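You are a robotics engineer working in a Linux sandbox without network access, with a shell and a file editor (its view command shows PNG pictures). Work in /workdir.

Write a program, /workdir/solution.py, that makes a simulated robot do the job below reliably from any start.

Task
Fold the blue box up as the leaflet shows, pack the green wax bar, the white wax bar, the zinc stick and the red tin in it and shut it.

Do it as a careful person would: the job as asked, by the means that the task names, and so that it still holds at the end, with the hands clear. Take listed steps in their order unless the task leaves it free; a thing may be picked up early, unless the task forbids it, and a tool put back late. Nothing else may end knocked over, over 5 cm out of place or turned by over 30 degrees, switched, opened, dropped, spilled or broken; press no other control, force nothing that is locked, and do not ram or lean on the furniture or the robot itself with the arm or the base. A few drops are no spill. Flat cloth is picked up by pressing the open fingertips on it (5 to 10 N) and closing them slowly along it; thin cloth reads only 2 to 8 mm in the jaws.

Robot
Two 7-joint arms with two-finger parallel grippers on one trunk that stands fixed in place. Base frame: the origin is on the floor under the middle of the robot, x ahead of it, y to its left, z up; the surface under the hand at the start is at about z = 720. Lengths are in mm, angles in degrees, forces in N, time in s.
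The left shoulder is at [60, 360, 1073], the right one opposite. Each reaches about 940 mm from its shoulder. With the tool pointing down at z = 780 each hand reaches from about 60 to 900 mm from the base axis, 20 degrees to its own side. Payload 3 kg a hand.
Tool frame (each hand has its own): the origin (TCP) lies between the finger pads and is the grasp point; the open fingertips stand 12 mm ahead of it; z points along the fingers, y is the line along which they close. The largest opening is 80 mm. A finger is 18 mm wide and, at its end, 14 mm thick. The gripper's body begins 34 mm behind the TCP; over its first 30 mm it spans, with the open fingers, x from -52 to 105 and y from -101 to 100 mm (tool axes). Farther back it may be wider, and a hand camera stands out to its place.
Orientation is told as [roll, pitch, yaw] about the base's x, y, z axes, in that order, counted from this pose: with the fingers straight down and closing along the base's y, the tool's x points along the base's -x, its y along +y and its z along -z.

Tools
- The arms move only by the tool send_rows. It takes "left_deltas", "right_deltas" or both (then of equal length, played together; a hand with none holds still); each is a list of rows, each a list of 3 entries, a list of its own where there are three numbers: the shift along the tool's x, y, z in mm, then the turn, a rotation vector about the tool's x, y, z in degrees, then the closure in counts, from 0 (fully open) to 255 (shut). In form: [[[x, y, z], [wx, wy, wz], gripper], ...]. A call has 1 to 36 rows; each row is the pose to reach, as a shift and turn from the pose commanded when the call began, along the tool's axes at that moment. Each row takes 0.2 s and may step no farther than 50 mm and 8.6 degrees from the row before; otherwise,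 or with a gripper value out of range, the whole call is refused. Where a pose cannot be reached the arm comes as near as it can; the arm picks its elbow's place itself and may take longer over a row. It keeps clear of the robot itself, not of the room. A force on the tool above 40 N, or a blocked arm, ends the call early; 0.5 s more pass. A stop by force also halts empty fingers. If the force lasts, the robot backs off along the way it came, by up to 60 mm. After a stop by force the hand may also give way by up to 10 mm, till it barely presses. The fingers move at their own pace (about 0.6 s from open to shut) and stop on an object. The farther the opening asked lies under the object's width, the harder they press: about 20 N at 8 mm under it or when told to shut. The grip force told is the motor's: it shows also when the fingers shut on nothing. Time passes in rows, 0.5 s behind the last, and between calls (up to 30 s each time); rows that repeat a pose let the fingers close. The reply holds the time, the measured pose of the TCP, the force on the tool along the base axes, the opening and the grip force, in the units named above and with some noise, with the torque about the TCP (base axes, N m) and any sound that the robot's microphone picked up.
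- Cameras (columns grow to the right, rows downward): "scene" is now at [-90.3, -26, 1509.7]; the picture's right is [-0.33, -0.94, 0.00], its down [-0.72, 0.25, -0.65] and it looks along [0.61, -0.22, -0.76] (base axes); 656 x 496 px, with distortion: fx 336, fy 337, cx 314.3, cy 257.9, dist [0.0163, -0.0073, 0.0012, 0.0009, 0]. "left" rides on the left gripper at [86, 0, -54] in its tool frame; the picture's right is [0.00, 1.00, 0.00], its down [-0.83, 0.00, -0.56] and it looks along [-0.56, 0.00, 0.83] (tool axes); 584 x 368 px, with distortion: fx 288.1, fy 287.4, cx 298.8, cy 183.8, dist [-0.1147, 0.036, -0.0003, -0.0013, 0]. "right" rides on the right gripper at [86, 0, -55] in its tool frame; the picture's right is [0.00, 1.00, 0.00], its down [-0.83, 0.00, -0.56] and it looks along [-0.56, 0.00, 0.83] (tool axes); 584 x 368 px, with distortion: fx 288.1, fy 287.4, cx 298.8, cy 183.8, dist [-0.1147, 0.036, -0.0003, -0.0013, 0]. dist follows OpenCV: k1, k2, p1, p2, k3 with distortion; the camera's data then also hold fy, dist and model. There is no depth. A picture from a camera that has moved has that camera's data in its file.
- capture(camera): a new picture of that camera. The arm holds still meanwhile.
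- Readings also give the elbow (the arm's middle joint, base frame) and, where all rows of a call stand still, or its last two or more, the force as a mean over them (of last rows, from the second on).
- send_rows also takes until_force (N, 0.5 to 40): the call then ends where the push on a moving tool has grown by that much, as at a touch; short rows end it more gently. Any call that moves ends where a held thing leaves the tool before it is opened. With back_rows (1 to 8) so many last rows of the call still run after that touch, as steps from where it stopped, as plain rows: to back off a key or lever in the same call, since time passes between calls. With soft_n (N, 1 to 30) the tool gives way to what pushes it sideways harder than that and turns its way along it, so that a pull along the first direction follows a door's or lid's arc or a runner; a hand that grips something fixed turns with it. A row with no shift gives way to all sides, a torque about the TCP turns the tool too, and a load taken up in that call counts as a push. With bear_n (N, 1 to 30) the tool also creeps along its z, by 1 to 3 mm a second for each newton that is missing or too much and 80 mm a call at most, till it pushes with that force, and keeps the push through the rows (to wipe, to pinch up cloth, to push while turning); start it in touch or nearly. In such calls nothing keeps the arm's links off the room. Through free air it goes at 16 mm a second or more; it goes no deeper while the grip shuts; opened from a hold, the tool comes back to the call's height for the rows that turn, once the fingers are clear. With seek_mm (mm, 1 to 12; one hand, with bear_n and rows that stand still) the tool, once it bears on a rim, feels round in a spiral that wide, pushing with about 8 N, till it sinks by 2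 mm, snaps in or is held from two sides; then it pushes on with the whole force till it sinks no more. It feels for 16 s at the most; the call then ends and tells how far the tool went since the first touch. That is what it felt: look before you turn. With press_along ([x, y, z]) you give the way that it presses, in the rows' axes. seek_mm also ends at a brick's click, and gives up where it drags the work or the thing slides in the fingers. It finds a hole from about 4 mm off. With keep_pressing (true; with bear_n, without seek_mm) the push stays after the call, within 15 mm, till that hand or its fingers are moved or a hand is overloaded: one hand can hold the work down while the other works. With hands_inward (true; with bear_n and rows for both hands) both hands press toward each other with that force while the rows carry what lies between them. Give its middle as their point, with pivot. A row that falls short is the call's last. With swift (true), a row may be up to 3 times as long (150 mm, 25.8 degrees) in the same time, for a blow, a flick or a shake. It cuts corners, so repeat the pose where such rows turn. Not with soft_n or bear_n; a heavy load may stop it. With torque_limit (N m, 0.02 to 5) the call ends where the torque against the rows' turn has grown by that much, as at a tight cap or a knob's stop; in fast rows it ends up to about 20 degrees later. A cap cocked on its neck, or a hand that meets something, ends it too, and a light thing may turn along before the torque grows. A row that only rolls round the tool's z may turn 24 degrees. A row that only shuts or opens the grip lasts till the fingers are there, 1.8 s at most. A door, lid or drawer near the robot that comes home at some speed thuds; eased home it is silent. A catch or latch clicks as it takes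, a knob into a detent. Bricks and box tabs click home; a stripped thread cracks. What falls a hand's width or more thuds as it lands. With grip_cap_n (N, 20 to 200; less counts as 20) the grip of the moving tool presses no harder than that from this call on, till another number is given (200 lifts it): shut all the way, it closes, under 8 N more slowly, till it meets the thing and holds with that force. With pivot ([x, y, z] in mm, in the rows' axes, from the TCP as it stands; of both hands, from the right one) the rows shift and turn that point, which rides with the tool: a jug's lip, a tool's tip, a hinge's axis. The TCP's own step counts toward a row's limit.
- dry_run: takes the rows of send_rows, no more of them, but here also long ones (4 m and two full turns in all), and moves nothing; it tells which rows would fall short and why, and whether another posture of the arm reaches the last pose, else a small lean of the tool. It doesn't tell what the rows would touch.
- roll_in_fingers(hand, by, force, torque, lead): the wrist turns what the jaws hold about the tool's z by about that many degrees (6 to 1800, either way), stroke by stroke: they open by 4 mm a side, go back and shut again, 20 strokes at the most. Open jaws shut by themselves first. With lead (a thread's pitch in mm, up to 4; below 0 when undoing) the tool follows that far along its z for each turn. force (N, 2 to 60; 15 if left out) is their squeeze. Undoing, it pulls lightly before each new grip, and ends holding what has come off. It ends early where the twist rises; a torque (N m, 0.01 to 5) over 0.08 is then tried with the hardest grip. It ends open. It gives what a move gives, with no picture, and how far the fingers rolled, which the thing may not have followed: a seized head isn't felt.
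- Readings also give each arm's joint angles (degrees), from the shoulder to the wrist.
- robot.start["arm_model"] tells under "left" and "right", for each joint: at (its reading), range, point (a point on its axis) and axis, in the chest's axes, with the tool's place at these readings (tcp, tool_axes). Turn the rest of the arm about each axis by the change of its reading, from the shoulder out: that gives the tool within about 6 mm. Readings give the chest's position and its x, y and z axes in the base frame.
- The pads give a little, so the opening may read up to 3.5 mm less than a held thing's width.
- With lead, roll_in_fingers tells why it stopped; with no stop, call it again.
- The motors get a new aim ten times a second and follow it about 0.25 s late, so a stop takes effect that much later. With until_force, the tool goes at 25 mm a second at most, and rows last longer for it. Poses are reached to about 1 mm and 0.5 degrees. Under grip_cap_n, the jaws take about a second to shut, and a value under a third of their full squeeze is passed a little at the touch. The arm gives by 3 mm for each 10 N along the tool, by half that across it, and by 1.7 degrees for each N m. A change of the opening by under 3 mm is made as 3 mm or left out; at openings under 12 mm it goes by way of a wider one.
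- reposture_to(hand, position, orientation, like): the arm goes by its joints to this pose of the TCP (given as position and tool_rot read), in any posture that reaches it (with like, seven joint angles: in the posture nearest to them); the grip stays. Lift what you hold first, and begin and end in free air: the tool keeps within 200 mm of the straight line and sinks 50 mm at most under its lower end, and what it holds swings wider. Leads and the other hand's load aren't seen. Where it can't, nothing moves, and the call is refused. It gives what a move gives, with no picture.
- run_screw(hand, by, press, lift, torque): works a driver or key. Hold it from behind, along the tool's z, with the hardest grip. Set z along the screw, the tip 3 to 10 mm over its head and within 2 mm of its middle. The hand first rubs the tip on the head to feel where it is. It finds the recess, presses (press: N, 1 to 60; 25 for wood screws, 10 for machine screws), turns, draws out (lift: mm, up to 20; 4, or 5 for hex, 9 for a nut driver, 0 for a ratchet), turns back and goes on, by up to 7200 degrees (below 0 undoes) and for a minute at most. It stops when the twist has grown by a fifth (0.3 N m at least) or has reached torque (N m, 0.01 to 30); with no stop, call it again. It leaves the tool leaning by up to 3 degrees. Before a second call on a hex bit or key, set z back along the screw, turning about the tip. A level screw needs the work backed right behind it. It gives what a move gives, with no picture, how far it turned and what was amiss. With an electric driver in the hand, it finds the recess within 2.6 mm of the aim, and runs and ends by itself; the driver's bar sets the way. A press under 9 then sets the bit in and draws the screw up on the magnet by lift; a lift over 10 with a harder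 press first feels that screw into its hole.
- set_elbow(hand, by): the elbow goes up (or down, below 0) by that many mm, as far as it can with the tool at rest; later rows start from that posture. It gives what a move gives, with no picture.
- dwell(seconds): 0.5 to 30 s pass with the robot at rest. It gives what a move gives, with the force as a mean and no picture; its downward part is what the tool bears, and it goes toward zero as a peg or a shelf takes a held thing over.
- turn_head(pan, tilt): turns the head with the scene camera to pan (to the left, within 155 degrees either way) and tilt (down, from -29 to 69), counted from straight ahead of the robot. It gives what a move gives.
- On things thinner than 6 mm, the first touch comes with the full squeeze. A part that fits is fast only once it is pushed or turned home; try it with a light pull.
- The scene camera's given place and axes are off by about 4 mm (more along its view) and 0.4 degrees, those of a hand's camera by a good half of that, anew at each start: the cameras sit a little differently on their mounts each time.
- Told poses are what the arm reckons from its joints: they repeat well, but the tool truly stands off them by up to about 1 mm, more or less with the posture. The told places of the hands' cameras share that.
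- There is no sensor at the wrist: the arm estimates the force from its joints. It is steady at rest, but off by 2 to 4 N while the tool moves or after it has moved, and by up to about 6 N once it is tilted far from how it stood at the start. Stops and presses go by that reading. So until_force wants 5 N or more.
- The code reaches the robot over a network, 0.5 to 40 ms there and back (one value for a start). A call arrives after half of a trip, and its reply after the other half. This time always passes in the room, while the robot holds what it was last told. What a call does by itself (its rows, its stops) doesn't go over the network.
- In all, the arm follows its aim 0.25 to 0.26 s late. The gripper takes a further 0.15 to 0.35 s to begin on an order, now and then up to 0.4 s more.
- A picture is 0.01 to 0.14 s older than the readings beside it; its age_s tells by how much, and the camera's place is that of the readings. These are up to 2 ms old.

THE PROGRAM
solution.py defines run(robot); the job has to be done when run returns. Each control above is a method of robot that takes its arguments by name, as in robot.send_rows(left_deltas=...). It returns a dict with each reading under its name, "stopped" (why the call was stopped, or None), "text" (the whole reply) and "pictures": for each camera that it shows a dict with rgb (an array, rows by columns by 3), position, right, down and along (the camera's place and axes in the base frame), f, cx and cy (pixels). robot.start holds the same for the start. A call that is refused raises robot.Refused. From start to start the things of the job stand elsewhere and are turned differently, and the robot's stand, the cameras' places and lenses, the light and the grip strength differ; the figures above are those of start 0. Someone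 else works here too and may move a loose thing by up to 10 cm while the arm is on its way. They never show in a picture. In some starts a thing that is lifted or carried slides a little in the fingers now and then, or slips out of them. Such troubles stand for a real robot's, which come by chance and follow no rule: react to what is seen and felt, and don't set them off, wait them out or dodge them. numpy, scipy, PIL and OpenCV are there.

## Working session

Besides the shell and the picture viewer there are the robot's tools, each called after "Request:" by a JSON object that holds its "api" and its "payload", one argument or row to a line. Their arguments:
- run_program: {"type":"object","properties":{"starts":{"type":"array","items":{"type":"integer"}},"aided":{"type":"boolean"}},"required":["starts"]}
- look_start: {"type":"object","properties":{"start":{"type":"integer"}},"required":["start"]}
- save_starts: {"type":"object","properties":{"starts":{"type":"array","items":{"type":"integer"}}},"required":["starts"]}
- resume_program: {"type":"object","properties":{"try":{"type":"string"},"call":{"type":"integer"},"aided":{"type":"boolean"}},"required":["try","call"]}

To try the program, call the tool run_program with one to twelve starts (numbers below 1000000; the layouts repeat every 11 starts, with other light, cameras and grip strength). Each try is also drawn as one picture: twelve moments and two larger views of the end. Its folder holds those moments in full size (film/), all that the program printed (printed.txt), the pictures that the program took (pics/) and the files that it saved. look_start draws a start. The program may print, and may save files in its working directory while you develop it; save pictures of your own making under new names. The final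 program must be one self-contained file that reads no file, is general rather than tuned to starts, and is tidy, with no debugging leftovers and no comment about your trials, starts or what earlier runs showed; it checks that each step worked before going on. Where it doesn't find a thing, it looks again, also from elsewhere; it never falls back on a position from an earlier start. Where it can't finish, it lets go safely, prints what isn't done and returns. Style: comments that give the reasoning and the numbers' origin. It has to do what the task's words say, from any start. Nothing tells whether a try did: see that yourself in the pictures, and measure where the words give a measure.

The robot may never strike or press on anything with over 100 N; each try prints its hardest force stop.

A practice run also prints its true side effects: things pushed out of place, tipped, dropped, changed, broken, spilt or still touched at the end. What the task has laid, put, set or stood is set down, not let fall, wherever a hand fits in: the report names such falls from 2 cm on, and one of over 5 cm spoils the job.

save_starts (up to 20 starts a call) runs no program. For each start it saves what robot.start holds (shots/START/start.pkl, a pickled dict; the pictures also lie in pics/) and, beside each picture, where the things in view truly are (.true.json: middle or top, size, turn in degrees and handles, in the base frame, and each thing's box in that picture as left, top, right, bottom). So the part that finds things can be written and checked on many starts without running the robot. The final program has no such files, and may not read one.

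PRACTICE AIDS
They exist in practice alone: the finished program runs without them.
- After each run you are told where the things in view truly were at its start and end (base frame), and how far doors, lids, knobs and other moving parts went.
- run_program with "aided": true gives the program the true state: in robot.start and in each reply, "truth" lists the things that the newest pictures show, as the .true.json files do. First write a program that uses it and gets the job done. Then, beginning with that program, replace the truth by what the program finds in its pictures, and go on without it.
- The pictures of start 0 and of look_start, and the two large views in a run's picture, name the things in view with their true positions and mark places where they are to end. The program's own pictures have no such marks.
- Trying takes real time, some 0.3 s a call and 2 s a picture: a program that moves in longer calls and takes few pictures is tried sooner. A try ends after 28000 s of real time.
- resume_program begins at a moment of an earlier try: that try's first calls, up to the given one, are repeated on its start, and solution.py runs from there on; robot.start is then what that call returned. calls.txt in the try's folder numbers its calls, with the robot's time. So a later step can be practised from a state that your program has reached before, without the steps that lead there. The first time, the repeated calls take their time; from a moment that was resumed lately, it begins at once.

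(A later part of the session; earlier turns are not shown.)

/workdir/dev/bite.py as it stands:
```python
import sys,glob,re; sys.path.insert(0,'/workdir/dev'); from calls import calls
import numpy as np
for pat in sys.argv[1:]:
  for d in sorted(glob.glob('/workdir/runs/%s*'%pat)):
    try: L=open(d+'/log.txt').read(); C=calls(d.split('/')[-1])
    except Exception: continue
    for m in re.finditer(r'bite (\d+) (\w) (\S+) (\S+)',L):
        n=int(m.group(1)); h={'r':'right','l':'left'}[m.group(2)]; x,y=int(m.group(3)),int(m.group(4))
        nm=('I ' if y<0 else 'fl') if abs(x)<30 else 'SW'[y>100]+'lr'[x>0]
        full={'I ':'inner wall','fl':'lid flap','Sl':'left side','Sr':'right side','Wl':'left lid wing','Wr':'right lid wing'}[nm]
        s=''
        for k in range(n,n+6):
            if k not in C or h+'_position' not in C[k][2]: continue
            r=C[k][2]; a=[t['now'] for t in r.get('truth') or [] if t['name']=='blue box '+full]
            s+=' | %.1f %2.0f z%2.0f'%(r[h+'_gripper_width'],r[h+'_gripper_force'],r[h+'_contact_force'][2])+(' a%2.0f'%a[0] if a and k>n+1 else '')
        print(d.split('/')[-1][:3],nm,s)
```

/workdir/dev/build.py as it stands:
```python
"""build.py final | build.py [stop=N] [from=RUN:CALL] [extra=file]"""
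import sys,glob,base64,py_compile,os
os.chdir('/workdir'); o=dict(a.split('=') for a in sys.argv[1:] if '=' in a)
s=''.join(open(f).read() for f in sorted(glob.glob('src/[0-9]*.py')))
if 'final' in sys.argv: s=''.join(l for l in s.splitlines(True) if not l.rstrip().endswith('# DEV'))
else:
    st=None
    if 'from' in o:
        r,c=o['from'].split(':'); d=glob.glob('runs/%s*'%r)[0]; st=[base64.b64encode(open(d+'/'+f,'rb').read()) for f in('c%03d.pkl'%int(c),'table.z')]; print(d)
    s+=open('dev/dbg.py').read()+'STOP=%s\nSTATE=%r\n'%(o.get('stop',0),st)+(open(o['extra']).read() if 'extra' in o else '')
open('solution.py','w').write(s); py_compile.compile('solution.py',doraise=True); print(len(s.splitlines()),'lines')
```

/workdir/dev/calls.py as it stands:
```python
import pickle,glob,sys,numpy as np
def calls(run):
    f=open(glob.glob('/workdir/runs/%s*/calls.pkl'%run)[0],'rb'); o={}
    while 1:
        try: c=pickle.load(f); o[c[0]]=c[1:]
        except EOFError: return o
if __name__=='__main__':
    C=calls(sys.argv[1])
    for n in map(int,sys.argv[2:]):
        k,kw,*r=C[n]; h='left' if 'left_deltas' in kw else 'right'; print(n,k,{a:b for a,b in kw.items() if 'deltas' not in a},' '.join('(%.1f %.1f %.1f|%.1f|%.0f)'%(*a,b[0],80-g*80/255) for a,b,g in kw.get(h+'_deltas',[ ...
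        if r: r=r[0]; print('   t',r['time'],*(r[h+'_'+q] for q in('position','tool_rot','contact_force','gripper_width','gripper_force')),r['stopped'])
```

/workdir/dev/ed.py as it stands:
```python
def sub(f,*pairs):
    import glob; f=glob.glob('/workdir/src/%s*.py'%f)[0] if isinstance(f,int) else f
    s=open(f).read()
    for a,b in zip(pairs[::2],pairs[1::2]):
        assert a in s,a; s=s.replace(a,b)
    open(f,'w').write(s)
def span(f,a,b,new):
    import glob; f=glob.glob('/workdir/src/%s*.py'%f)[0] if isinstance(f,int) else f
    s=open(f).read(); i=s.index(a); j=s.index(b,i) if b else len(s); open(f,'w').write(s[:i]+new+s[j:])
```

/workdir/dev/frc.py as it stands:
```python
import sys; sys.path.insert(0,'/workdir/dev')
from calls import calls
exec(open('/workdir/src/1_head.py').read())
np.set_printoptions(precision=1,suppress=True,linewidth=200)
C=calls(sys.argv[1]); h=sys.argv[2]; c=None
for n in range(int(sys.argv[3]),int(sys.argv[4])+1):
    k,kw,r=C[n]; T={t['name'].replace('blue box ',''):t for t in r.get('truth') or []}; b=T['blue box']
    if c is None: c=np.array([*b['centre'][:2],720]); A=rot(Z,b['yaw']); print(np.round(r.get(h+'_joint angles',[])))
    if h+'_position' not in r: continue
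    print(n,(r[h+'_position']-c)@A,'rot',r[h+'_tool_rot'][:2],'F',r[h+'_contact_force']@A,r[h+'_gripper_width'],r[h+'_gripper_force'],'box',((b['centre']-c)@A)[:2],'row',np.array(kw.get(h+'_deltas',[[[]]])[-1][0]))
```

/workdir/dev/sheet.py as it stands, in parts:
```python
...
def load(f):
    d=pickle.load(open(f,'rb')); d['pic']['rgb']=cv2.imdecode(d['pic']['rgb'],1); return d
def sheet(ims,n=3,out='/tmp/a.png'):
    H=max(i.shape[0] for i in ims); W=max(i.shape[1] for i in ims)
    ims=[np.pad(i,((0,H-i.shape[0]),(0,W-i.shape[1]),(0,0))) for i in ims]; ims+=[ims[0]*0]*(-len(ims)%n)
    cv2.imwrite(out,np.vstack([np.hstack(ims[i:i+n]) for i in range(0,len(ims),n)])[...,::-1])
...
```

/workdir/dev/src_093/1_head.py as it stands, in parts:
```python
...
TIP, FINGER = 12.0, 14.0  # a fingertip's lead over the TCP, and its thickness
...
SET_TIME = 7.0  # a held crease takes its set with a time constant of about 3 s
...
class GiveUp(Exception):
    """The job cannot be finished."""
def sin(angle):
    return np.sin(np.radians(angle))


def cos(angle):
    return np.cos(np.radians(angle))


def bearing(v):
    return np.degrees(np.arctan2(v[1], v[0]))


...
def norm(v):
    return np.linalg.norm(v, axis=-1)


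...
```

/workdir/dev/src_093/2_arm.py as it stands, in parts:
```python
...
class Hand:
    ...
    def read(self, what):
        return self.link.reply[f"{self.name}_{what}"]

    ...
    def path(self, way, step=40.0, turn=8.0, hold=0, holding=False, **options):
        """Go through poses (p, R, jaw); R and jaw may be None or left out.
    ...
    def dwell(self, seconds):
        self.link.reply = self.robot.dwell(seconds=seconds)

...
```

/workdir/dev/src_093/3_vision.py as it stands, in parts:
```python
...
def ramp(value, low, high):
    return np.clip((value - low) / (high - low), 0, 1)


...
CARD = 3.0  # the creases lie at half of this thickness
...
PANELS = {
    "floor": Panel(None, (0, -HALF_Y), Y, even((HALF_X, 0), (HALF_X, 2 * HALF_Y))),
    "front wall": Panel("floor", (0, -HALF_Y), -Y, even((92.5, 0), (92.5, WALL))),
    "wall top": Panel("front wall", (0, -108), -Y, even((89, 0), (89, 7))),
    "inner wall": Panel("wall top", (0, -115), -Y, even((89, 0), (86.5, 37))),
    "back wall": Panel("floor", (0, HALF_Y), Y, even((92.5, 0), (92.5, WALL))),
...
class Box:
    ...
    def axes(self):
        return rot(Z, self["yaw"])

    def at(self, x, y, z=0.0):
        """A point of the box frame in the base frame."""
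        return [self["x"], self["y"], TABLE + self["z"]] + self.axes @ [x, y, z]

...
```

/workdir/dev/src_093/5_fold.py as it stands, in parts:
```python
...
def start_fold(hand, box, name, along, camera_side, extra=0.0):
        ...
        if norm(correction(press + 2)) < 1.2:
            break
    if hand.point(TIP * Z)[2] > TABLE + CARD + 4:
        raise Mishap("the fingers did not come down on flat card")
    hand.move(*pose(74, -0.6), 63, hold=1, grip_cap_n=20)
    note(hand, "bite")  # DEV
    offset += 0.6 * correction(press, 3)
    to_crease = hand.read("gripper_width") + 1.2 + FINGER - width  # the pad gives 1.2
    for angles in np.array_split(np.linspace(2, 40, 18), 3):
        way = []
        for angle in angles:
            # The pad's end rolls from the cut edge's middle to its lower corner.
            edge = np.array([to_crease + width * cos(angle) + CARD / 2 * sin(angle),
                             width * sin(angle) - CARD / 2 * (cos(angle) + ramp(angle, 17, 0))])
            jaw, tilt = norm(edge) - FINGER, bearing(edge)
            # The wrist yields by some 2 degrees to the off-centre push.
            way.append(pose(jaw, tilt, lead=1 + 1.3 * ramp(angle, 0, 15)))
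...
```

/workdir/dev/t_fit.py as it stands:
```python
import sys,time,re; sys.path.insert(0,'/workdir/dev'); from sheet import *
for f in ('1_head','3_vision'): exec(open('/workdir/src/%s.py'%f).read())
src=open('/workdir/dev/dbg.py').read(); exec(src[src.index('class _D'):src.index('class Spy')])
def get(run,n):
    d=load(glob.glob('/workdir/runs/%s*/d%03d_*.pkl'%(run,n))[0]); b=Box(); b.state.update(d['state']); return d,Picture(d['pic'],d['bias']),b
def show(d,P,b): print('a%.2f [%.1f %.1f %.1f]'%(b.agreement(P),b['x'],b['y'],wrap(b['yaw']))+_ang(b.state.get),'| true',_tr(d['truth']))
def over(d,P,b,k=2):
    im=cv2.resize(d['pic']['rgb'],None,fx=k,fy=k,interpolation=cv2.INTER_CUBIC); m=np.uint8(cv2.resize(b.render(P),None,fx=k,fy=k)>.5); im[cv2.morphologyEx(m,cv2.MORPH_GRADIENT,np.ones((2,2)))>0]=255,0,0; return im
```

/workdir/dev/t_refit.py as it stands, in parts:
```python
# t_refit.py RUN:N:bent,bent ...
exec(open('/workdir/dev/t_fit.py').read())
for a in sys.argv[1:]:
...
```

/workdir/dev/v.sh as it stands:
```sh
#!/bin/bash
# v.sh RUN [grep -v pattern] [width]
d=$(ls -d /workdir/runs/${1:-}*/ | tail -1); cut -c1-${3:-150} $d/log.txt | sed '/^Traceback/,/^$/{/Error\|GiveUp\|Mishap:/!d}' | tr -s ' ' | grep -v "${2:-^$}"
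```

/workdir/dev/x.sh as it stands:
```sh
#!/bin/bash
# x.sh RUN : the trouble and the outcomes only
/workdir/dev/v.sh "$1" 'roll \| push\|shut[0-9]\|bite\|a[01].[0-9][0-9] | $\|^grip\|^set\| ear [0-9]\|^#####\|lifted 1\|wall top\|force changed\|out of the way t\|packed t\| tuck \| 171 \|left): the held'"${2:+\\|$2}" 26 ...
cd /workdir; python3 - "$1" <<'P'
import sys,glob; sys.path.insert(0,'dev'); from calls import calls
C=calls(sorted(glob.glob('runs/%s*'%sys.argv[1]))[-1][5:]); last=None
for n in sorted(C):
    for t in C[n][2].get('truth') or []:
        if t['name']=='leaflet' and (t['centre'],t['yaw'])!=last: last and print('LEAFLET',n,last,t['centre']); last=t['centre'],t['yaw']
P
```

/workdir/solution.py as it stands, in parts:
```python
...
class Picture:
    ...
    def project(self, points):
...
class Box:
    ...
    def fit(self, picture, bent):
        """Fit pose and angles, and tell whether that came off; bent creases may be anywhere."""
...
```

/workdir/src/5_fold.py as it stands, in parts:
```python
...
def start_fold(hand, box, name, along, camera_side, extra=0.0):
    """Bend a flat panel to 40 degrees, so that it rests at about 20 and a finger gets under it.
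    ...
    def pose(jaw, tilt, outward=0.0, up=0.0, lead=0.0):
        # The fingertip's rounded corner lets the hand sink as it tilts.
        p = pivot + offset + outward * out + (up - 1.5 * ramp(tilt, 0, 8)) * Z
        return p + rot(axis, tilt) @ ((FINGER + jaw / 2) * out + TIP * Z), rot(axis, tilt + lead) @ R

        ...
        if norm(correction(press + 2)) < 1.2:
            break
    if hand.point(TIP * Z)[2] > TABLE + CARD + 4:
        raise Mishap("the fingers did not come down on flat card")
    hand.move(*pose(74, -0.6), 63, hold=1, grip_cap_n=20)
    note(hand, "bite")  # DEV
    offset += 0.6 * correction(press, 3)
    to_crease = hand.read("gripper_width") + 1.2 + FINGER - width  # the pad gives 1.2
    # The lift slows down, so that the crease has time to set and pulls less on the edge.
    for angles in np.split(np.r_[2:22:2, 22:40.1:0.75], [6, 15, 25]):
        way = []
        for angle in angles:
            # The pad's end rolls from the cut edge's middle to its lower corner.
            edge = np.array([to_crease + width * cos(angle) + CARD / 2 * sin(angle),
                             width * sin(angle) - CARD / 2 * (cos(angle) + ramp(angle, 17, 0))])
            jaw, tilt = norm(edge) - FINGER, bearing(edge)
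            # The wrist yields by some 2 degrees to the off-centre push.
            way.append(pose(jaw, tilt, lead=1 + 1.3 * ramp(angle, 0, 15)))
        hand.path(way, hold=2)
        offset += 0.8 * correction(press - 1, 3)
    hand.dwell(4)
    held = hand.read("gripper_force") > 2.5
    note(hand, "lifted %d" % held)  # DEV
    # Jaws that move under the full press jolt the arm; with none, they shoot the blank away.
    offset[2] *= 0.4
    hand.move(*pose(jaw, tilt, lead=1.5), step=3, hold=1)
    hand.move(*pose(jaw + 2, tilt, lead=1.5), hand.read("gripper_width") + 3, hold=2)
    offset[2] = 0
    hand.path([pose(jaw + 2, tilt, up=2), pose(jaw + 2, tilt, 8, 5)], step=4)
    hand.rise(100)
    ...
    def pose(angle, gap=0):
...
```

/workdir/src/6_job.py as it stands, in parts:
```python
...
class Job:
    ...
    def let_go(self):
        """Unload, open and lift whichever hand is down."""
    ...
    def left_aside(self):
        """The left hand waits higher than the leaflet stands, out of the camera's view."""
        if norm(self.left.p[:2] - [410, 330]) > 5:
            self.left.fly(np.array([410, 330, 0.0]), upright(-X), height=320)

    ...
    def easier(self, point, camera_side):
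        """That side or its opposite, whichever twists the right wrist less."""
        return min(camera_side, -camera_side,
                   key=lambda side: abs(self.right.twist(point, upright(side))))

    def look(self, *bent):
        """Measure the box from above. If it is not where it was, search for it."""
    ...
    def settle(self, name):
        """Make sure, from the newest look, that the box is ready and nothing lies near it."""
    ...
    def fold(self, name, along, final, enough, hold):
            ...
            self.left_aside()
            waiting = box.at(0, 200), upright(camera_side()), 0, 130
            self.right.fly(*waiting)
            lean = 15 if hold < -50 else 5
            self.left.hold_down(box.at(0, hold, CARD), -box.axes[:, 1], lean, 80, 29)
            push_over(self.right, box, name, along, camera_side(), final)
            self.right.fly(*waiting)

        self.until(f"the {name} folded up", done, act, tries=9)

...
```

```bash
cd /workdir && python3 dev/bite2.py 101; python3 dev/frc.py 101 right 65 84 | cut -c1-100; python3 - <<'E'
import sys; sys.path.insert(0,'dev'); from sheet import *
F=sorted(glob.glob('runs/101*/d*_hand.pkl'))[1:-1]
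sheet([load(f)['pic']['rgb'] for f in F[1:2]+F[4:7]],2)
E
```

```text
101 Sl  | i2.6 d 0.5 a 0 | i1.9 d 0.4 a12 | SLIP | SLIP | SLIP | SLIP | SLIP | SLIP | SLIP | SLIP | SLIP
[ -7.  36.  15. 128. -26.  20. -56.]
65 [-93.4  44.8  13.6] rot [1.6, -0.1] F [-0.1  1.3 25.7] 75.0 0.3 box [0. 0.] row [ 0.9  2.1 -1.1]
66 [-93.3  44.8  13.6] rot [1.6, -0.2] F [-1.   1.2 26. ] 73.5 16.6 box [0. 0.] row [-0.   0.5  0. ]
67 [-91.4  44.5  17.8] rot [-4.5, -0.1] F [-2.8  1.2 27.4] 73.0 19.7 box [0. 0.] row [ 0.   1.2 -3.2
69 [-87.5  44.7  21.4] rot [-11.0, -0.2] F [ 0.7  1.3 17. ] 61.9 0.0 box [-1.1  0.9] row [ 0.   2.  
71 [-86.4  44.8  22.7] rot [-13.5, -0.1] F [ 0.   1.2 28.3] 61.6 0.0 box [-1.1  0.9] row [0.  2.1 0.
73 [-85.7  44.5  23.3] rot [-14.4, -0.1] F [-2.1  1.8 26.1] 61.2 0.2 box [-1.  -0.1] row [ 0.   0.6 
75 [-85.5  44.6  23.6] rot [-14.8, -0.4] F [-2.1  1.1 25.5] 61.2 0.0 box [-1.  -0.1] row [ 0.1  0.3 
77 [-85.3  44.7  24. ] rot [-15.5, -0.4] F [-2.   1.3 25.1] 61.2 0.1 box [-1.  -0.1] row [-0.   0.4 
79 [-84.8  44.7  24.5] rot [-16.2, -0.2] F [-1.9  1.6 25.2] 61.0 0.0 box [-1.  -0.1] row [ 0.   0.4 
81 [-84.7  44.5  24.7] rot [-16.8, -0.2] F [-2.3  1.9 25.3] 61.0 0.0 box [-1.  -0.1] row [ 0.1  0.4 
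83 [-84.4  44.6  25.2] rot [-17.4, -0.4] F [-2.3  1.1 25.2] 61.0 0.0 box [-1.  -0.1] row [ 0.2  0.3 
```

View /tmp/a.png

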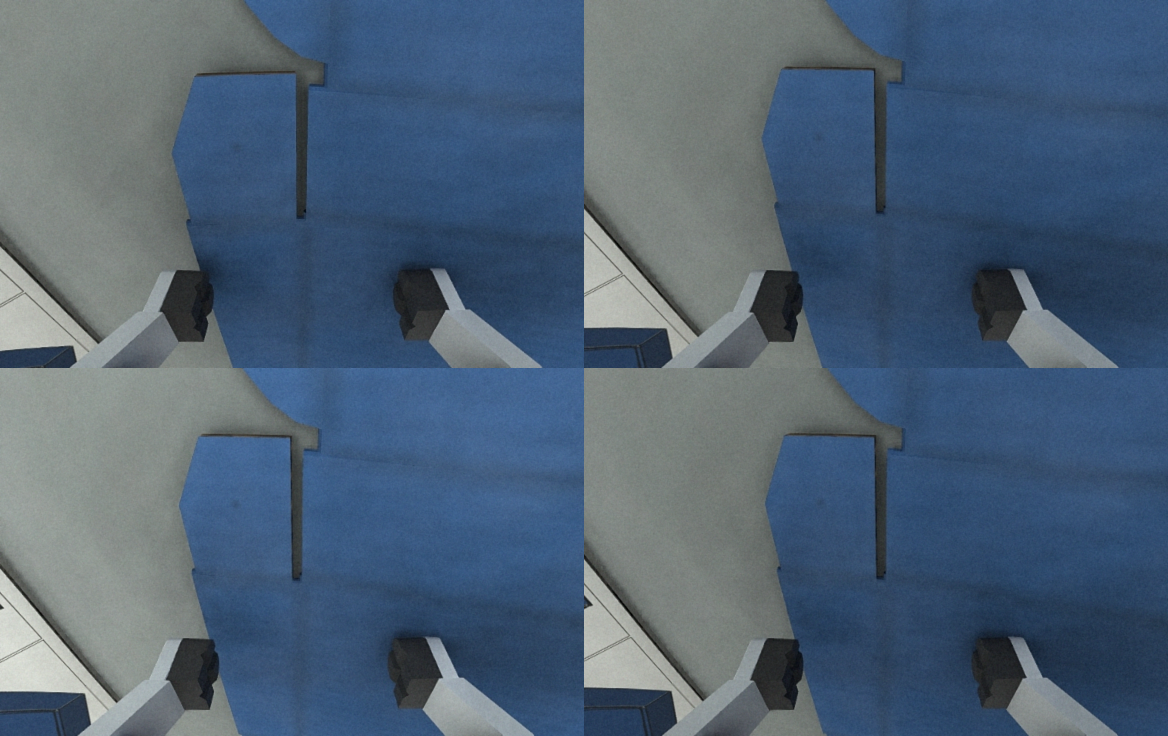

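```bash
cd /workdir && cat > /tmp/e.py <<'E'
exec(open('dev/ed.py').read())
span(5,'    # The lift slows down','    held = hand.read','''    way = []
    for angle in np.linspace(3, 40, 10):
        # The pad's end rolls from the cut edge's middle to its lower corner.
        edge = np.array([to_crease + width * cos(angle) + CARD / 2 * sin(angle),
                         width * sin(angle) - CARD / 2 * (cos(angle) + ramp(angle, 17, 0))])
        jaw, tilt = norm(edge) - FINGER, bearing(edge)
        # The wrist yields by some 2 degrees to the off-centre push.
        way.append(pose(jaw, tilt, lead=1 + 1.3 * ramp(angle, 0, 15)))
    hand.path(way)
    hand.dwell(SET_TIME)
''')
E
python3 /tmp/e.py; cat > /tmp/x.py <<'E'
def _rs(self):
    b=self.box; self.left_aside(); self.look()
    for name,along in (('left side',45*Y),('right side',45*Y),('right lid wing',52*Y),('lid flap',0*X),('left lid wing',55*Y)):
        self.settle(name if name!='lid flap' else 'right side')
        try: start_fold(self.right,b,name,along,b.axes[:,1] if PANELS[name].out[0] else self.easier(b.at(0,236),b.axes[:,0]))
        except Mishap: self.let_go()
        self.look(name)
    raise GiveUp('dev stop')
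Job.raise_sides=_rs
E
python3 dev/build.py from=100:57 extra=/tmp/x.py; sed -i 's/range(n,n+6)/range(n,n+3)/; s/k>n+1/k>n/' dev/bite.py
```

```text
runs/100_start4
1687 lines
```

Request:
{"api": "resume_program", "payload": {
  "try": "100_start4",
  "call": 57,
  "aided": true
}}

```text
start 4: the program ran to its end; ended at 337 s after 108 calls; force stops 1, the hardest at 43 N; side effects: none; picture: runs/102_start4/film.png
truly, at the start (base frame, mm): blue box middle [501.0, -463.0, 721.0], turned -111.0 degrees; green wax bar middle [592.0, -187.0, 732.0], turned 119.0 degrees; blue box inside top [503.0, -464.0, 723.0], turned -111.0 degrees; white wax bar middle [540.0, -80.0, 732.0], turned 147.0 degrees; zinc stick middle [641.0, -709.0, 733.0], turned -55.0 degrees; red tin middle [435.0, -691.0, 731.0], turned 151.0 degrees; blue box right front ear middle [378.0, -535.0, 721.0], turned to 0.0 degrees (shut 90.0, open 0.0); blue box wall top middle [397.0, -424.0, 721.0], turned to -0.0 degrees (shut 90.0, open 0.0); blue box inner wall middle [376.0, -416.0, 721.0], turned to 0.0 degrees (shut 90.0, open 0.0); blue box front wall middle [418.0, -432.0, 721.0], turned to -0.0 degrees (shut 90.0, open 0.0); blue box right side middle [461.0, -567.0, 721.0], turned to 0.0 degrees (shut 90.0, open 0.0); leaflet middle [826.0, -149.0, 853.0], turned -87.0 degrees; blue box left front ear middle [456.0, -328.0, 721.0], turned to 0.0 degrees (shut 90.0, open 0.0); blue box right back ear middle [544.0, -598.0, 721.0], turned to 0.0 degrees (shut 90.0, open 0.0); blue box left side middle [541.0, -359.0, 721.0], turned to 0.0 degrees (shut 90.0, open 0.0); blue box back wall middle [584.0, -495.0, 721.0], turned to -0.0 degrees (shut 90.0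, open 0.0)
truly, at the end (base frame, mm): blue box middle [506.0, -133.0, 722.0], turned 173.0 degrees; green wax bar middle [458.0, 100.0, 732.0], turned 174.0 degrees; blue box inside top [505.0, -135.0, 723.0], turned 173.0 degrees; white wax bar middle [619.0, 100.0, 732.0], turned 164.0 degrees; zinc stick middle [641.0, -709.0, 733.0], turned -55.0 degrees; red tin middle [435.0, -691.0, 731.0], turned 151.0 degrees; blue box back wall middle [494.0, -221.0, 722.0], turned to -0.0 degrees (shut 90.0, open 0.0); blue box left back ear middle [603.0, -235.0, 726.0], turned to 0.1 degrees (shut 90.0, open 0.0); blue box left side middle [615.0, -148.0, 726.0], turned to 12.4 degrees (shut 90.0, open 0.0); blue box lid middle [483.0, -304.0, 722.0], turned to 0.0 degrees (shut 90.0, open 0.0); blue box left lid wing middle [583.0, -320.0, 722.0], turned to 0.5 degrees (shut 90.0, open 0.0); blue box right back ear middle [385.0, -206.0, 728.0], turned to 0.0 degrees (shut 90.0, open 0.0); blue box front wall middle [517.0, -45.0, 722.0], turned to 0.1 degrees (shut 90.0, open 0.0); blue box right side middle [396.0, -119.0, 728.0], turned to 18.7 degrees (shut 90.0, open 0.0); blue box left front ear middle [627.0, -58.0, 726.0], turned to 0.0 degrees (shut 90.0, open 0.0); blue box wall top middle [520.0, -22.0, 722.0], turned to -0.0 degrees (shut 90.0, open 0.0)
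truly, parts that move: blue box right front ear turns from 90 (shut) to 0 (open) degrees: 0 at the start, 0 to 0 on the way, 0 at the end; blue box wall top turns from 90 (shut) to 0 (open) degrees: -0 at the start, -0 to -0 on the way, -0 at the end; blue box inner wall turns from 90 (shut) to 0 (open) degrees: 0 at the start, 0 to 0 on the way, -0 at the end; blue box front wall turns from 90 (shut) to 0 (open) degrees: -0 at the start, -0 to 0.1 on the way, 0.1 at the end; blue box right side turns from 90 (shut) to 0 (open) degrees: 0 at the start, 0 to 38.9 on the way, 18.7 at the end; blue box left front ear turns from 90 (shut) to 0 (open) degrees: 0 at the start, 0 to 0 on the way, 0 at the end; blue box right back ear turns from 90 (shut) to 0 (open) degrees: 0 at the start, 0 to 0 on the way, 0 at the end; blue box left side turns from 90 (shut) to 0 (open) degrees: 0 at the start, 0 to 12.4 on the way, 12.4 at the end
Stopped: dev stop. Not done: raise the sides; fold the front ears in; roll the front wall over; fold the back ears in; fold the wings, the flap and the back wall; pack the four things; shut the lid.
```

```bash
cd /workdir && python3 dev/bite.py 102; dev/x.sh 102 'look\|==' | head
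```

```text
102 Sl  | 72.4 16 z28 | 61.9  0 z30 a12 | 61.9  0 z27 a12
102 Sr  | 71.2 16 z27 | 66.5  8 z30 a39 | 66.3  7 z29 a39
102 Wr  | 70.7 16 z30 | 66.7  8 z32 a38 | 66.7  8 z31 a38
102 fl  | 70.7 15 z26 | 66.5  8 z29 a37 | 66.3  7 z30 a38
102 Wl  | 74.1 16 z28 | 65.7  0 z 5 a 0 | 65.7  0 z 1 a 0
 lifted 0 68 r -82 44 26 F 1 3 25 w62 Sl12
 towed 82 r 4 -66 16 F 4 -1 11 w76 [536 -201 -178]
 towed 145 r -4 -58 15 F -2 2 7 w76 [508 -134 173]
 ! 159 row 6 (right): the force passed its limit at 43 N
 raise GiveUp('dev stop')
<run_path>.GiveUp: dev stop
```

```bash
cd /workdir && python3 - <<'E'
exec(open('dev/ed.py').read())
o=open('dev/src_093/5_fold.py').read()
span(5,'''    way = []
    for angle in np.linspace(3, 40, 10)''','    held = hand.read',o[o.index('    for angles in np.array_split(np.linspace(2, 40, 18), 3)'):o.index('    held = hand.read')])
sub(6,'done, act, tries=9','done, act, tries=12')
E
diff src/5_fold.py dev/src_093/5_fold.py; python3 dev/build.py; grep -n "lifted\|look 250" runs/100*/log.txt | sed -n 4,6p | cut -c1-120
```

```text
1680 lines
60:    lifted 1 241 l -1 -104 27 F 2 -5 25 w67  T14 I27
62:look 250 a0.94 I8 | [545 -199 -177]
65:    lifted 0 264 l -1 -104 27 F -2 -2 23 w64  F2 T12 I35
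```

Request:
{"api": "run_program", "payload": {
  "starts": [6],
  "aided": true
}}

```text
start 6: the program ran to its end; ended at 1615 s after 854 calls; force stops 0; side effects: none; picture: runs/103_start6/film.png
truly, at the start (base frame, mm): blue box middle [588.0, -295.0, 721.0], turned -81.0 degrees; green wax bar middle [639.0, -18.0, 732.0], turned -118.0 degrees; blue box inside top [589.0, -295.0, 723.0], turned -81.0 degrees; white wax bar middle [547.0, -70.0, 732.0], turned -98.0 degrees; zinc stick middle [562.0, -560.0, 733.0], turned -168.0 degrees; red tin middle [759.0, -494.0, 731.0], turned -66.0 degrees; blue box right front ear middle [516.0, -419.0, 721.0], turned to 0.0 degrees (shut 90.0, open 0.0); blue box left back ear middle [657.0, -172.0, 721.0], turned to 0.0 degrees (shut 90.0, open 0.0); blue box left side middle [570.0, -185.0, 721.0], turned to 0.0 degrees (shut 90.0, open 0.0); blue box inner wall middle [455.0, -316.0, 721.0], turned to -0.0 degrees (shut 90.0, open 0.0); blue box wall top middle [477.0, -313.0, 721.0], turned to -0.0 degrees (shut 90.0, open 0.0); blue box left lid wing middle [744.0, -167.0, 721.0], turned to 0.0 degrees (shut 90.0, open 0.0); blue box left front ear middle [482.0, -200.0, 721.0], turned to 0.0 degrees (shut 90.0, open 0.0); blue box front wall middle [500.0, -309.0, 721.0], turned to -0.0 degrees (shut 90.0, open 0.0); blue box right side middle [605.0, -405.0, 721.0], turned to 0.0 degrees (shut 90.0, open 0.0); blue box back wall middle [675.0, -281.0, 721.0], turned to -0.0 degrees (shut 90.0, open 0.0)
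truly, at the end (base frame, mm): blue box middle [563.0, -173.0, 721.0], turned -173.0 degrees; green wax bar middle [620.0, -155.0, 735.0], turned -83.0 degrees; blue box inside top [563.0, -175.0, 723.0], turned -173.0 degrees; white wax bar middle [509.0, -168.0, 735.0], turned -83.0 degrees; red tin middle [565.0, -162.0, 734.0], turned -37.0 degrees; blue box lid middle [564.0, -180.0, 760.0], turned to 93.4 degrees (shut 90.0, open 0.0); blue box left back ear middle [640.0, -230.0, 741.0], turned to 89.2 degrees (shut 90.0, open 0.0); blue box back wall middle [572.0, -243.0, 741.0], turned to 86.9 degrees (shut 90.0, open 0.0); blue box left lid wing middle [649.0, -167.0, 746.0], turned to 92.9 degrees (shut 90.0, open 0.0); blue box left side middle [654.0, -162.0, 741.0], turned to 89.0 degrees (shut 90.0, open 0.0); blue box wall top middle [555.0, -108.0, 761.0], turned to 88.0 degrees (shut 90.0, open 0.0); blue box right back ear middle [502.0, -247.0, 741.0], turned to 89.2 degrees (shut 90.0, open 0.0); blue box lid flap middle [556.0, -116.0, 744.0], turned to 85.9 degrees (shut 90.0, open 0.0); blue box inner wall middle [555.0, -111.0, 742.0], turned to 90.9 degrees (shut 90.0, open 0.0); blue box left front ear middle [622.0, -99.0, 741.0], turned to 89.5 degrees (shut 90.0, open 0.0); blue box right lid wing middle [477.0, -189.0, 746.0], turned to 89.4 degrees (shut 90.0, open 0.0)
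truly, parts that move: blue box right front ear turns from 90 (shut) to 0 (open) degrees: 0 at the start, -16.2 to 148.5 on the way, 89.5 at the end; blue box left back ear turns from 90 (shut) to 0 (open) degrees: 0 at the start, -34 to 157.9 on the way, 89.2 at the end; blue box left side turns from 90 (shut) to 0 (open) degrees: 0 at the start, 0 to 149.6 on the way, 89 at the end; blue box inner wall turns from 90 (shut) to 0 (open) degrees: -0 at the start, -0.1 to 110.1 on the way, 90.9 at the end; blue box wall top turns from 90 (shut) to 0 (open) degrees: -0 at the start, -0 to 98.2 on the way, 88 at the end; blue box left lid wing turns from 90 (shut) to 0 (open) degrees: 0 at the start, 0 to 157.1 on the way, 92.9 at the end; blue box left front ear turns from 90 (shut) to 0 (open) degrees: 0 at the start, -33.4 to 153 on the way, 89.5 at the end; blue box front wall turns from 90 (shut) to 0 (open) degrees: -0 at the start, -0.1 to 91.9 on the way, 89.2 at the end
Getting the white wax bar out of the way: the fingers met something beside the white wax bar
Getting the white wax bar packed: stopped in row 5 (right hand): the held thing left the tool; the commanded pose is now the measured one
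The box is folded, packed and shut.
```

```bash
cd /workdir && dev/x.sh 103 'folded up t' | head -90
```

```text
station [[565.0, -190.0, 188.0]] bias [ 0.7 1.4 -2.8] head error [-2.6 -2.8 0. ]
MISHAP the fingers met something beside the white wax bar | carry
look 87 a0.92 | [588 -295 -81]
== tow t146
 towed 93 r -3 -64 16 F 4 3 9 w76 [568 -217 -152]
== tow t170
 towed 105 r -4 -64 16 F 2 3 10 w76 [564 -192 -172]
 lifted 0 122 r -83 45 26 F -1 2 23 w62 [553 -194 -172] Sl14
look 130 a0.88 Sl12 | [549 -195 -172]
== tow t229
 towed 136 r 1 -58 17 F 6 1 12 w76 [561 -190 -172]
 lifted 0 153 r -83 46 26 F -4 2 21 w62 [552 -192 -172]
look 161 a0.87 Sl15 BEl-3 | [548 -193 -172]
== tow t289
 towed 167 r 0 -59 17 F 5 0 11 w76 [561 -189 -172]
 over -0.2 193 r -78 45 28 F -4 0 13 w0 Sl150 FEl-33 BEl-34
look 203 a0.95 Sl90 FEl-17 BEl-17 | [559 -189 -173] Sl89 FEl-15 BEl-16
look 205 a0.94 BEr-5 | 
look 224 a0.90 Sr12 | Sr20
 over 0.4 241 r 77 44 30 F 4 -1 9 w0 Sr143 FEr-16 BEr-17
look 251 a0.98 Sr86 FEr-4 | Sr85 FEr-4 BEr-4
== the front ears folded in t466
look 290 a0.99 FEl90 FEr87 | Sl89 Sr85 FEl90 FEr86
== the front wall t542
 lifted 0 305 l 0 -105 26 F 1 -3 23 w61 [570 -198 -171] T4 I2
look 313 a0.99 I8 | [567 -198 -171]
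== the front wall t590
look 335 a0.97 I19 | [566 -206 -171]
== the front wall t638
 ! 376 heard: click, click
look 384 a1.00 Sr89 F87 T85 I96 | 
== the front wall t720
== the back ears folded in t752
look 440 a0.97 BEl96 BEr95 | BEl93 BEr92
== tow t839
 towed 451 r -92 0 44 F 1 2 -1 w2 [565 -189 -172]
look 476 a0.96 Wr11 | 
 over -0.3 494 r 77 160 24 F -0 0 6 w0 Wr151
look 504 a0.97 Wr92 | 
look 506 a0.97 Wl-3 | 
 lifted 0 517 r -72 163 24 F -1 1 23 w62 [563 -185 -173] Wl14
look 525 a0.96 Wl9 | [559 -185 -173]
 lifted 0 536 r -72 163 24 F -5 1 22 w62 [554 -185 -174] Wl18
look 544 a0.96 | [550 -185 -174]
== tow t1041
 towed 550 r -92 -0 44 F 1 0 -0 w2 [564 -188 -172]
 over -0.7 573 r -79 163 23 F 2 0 5 w0 Wl157
look 583 a0.96 Wl96 | Wl93
look 585 a0.98 fl5 | 
 lifted 0 597 r 1 222 23 F 1 5 25 w61 [564 -181 -173] fl14
look 605 a0.97 fl13 | [561 -181 -173]
 lifted 0 616 r 0 223 23 F -1 6 24 w63 [561 -176 -173] fl38
look 624 a0.99 | [560 -174 -173] fl20
 over -0.7 662 r 0 245 33 F -3 4 1 w0 fl103
look 672 a0.99 fl60 | fl60
== the back wall raised t1320
 raised 705 r 88 68 142 F 3 5 3 w3 L6
look 714 a0.93 B35 | B36 L-0
look 733 a0.93 | [562 -174 -173]
 ! 745 row 5 (right): the held thing left the tool
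MISHAP stopped in row 5 (right hand): the held thing left the tool; the comma | carry
== the lid shut t1557
 180 848 r -22 36 42 F -0 0 1 w80 [563 -173 -173] L93 fl86
look 854 a0.84 B87 L86 Wr97 | BEr89
```

```bash
cd /workdir; cp solution.py dev/sol_103.py; cat > /tmp/t.py <<'E'
exec(open('dev/t_fit.py').read())
ims=[]
for r,n in (('103',854),('096',723),('100',793)):
    d,P,b=get(r,n); b.fit(P,('back wall',)); show(d,P,b)
    c=np.int32(P.project(b.at(0,0,40))*2)
    cut=lambda im:im[max(0,c[1]-215):c[1]+215,c[0]-190:c[0]+190]
    ims+=[cut(over(d,P,b))]
    ims.insert(len(ims)//2,cut(cv2.resize(np.uint8(np.dstack([255*P.blue]*3)),None,fx=2,fy=2)))
sheet(ims,3)
E
python3 /tmp/t.py | cut -c1-200
```

```text
a0.84 [563.1 -173.5 -172.7] S89/89 FE90/87 F88/85/96 BE96/95 B87/86 W96/97 fl62 | true [563 -173 -173] S89/? FE90/? F?/88/91 BE89/89 B87/93 W93/? fl86
a0.75 [532.0 -219.6 -165.3] S90/89 FE89/87 F90/85/96 BE96/95 B87/88 W93/91 fl57 | true [532 -220 -165] S90/? FE90/? F?/88/91 BE89/89 B87/93 W94/? fl86
a0.93 [546.5 -199.5 -177.1] S95/88 FE86/89 F87/85/96 BE94/96 B89/90 W95/92 fl63 | true [547 -200 -177] S90/? F?/88/91 BE89/89 B87/93 W93/89 fl86
```

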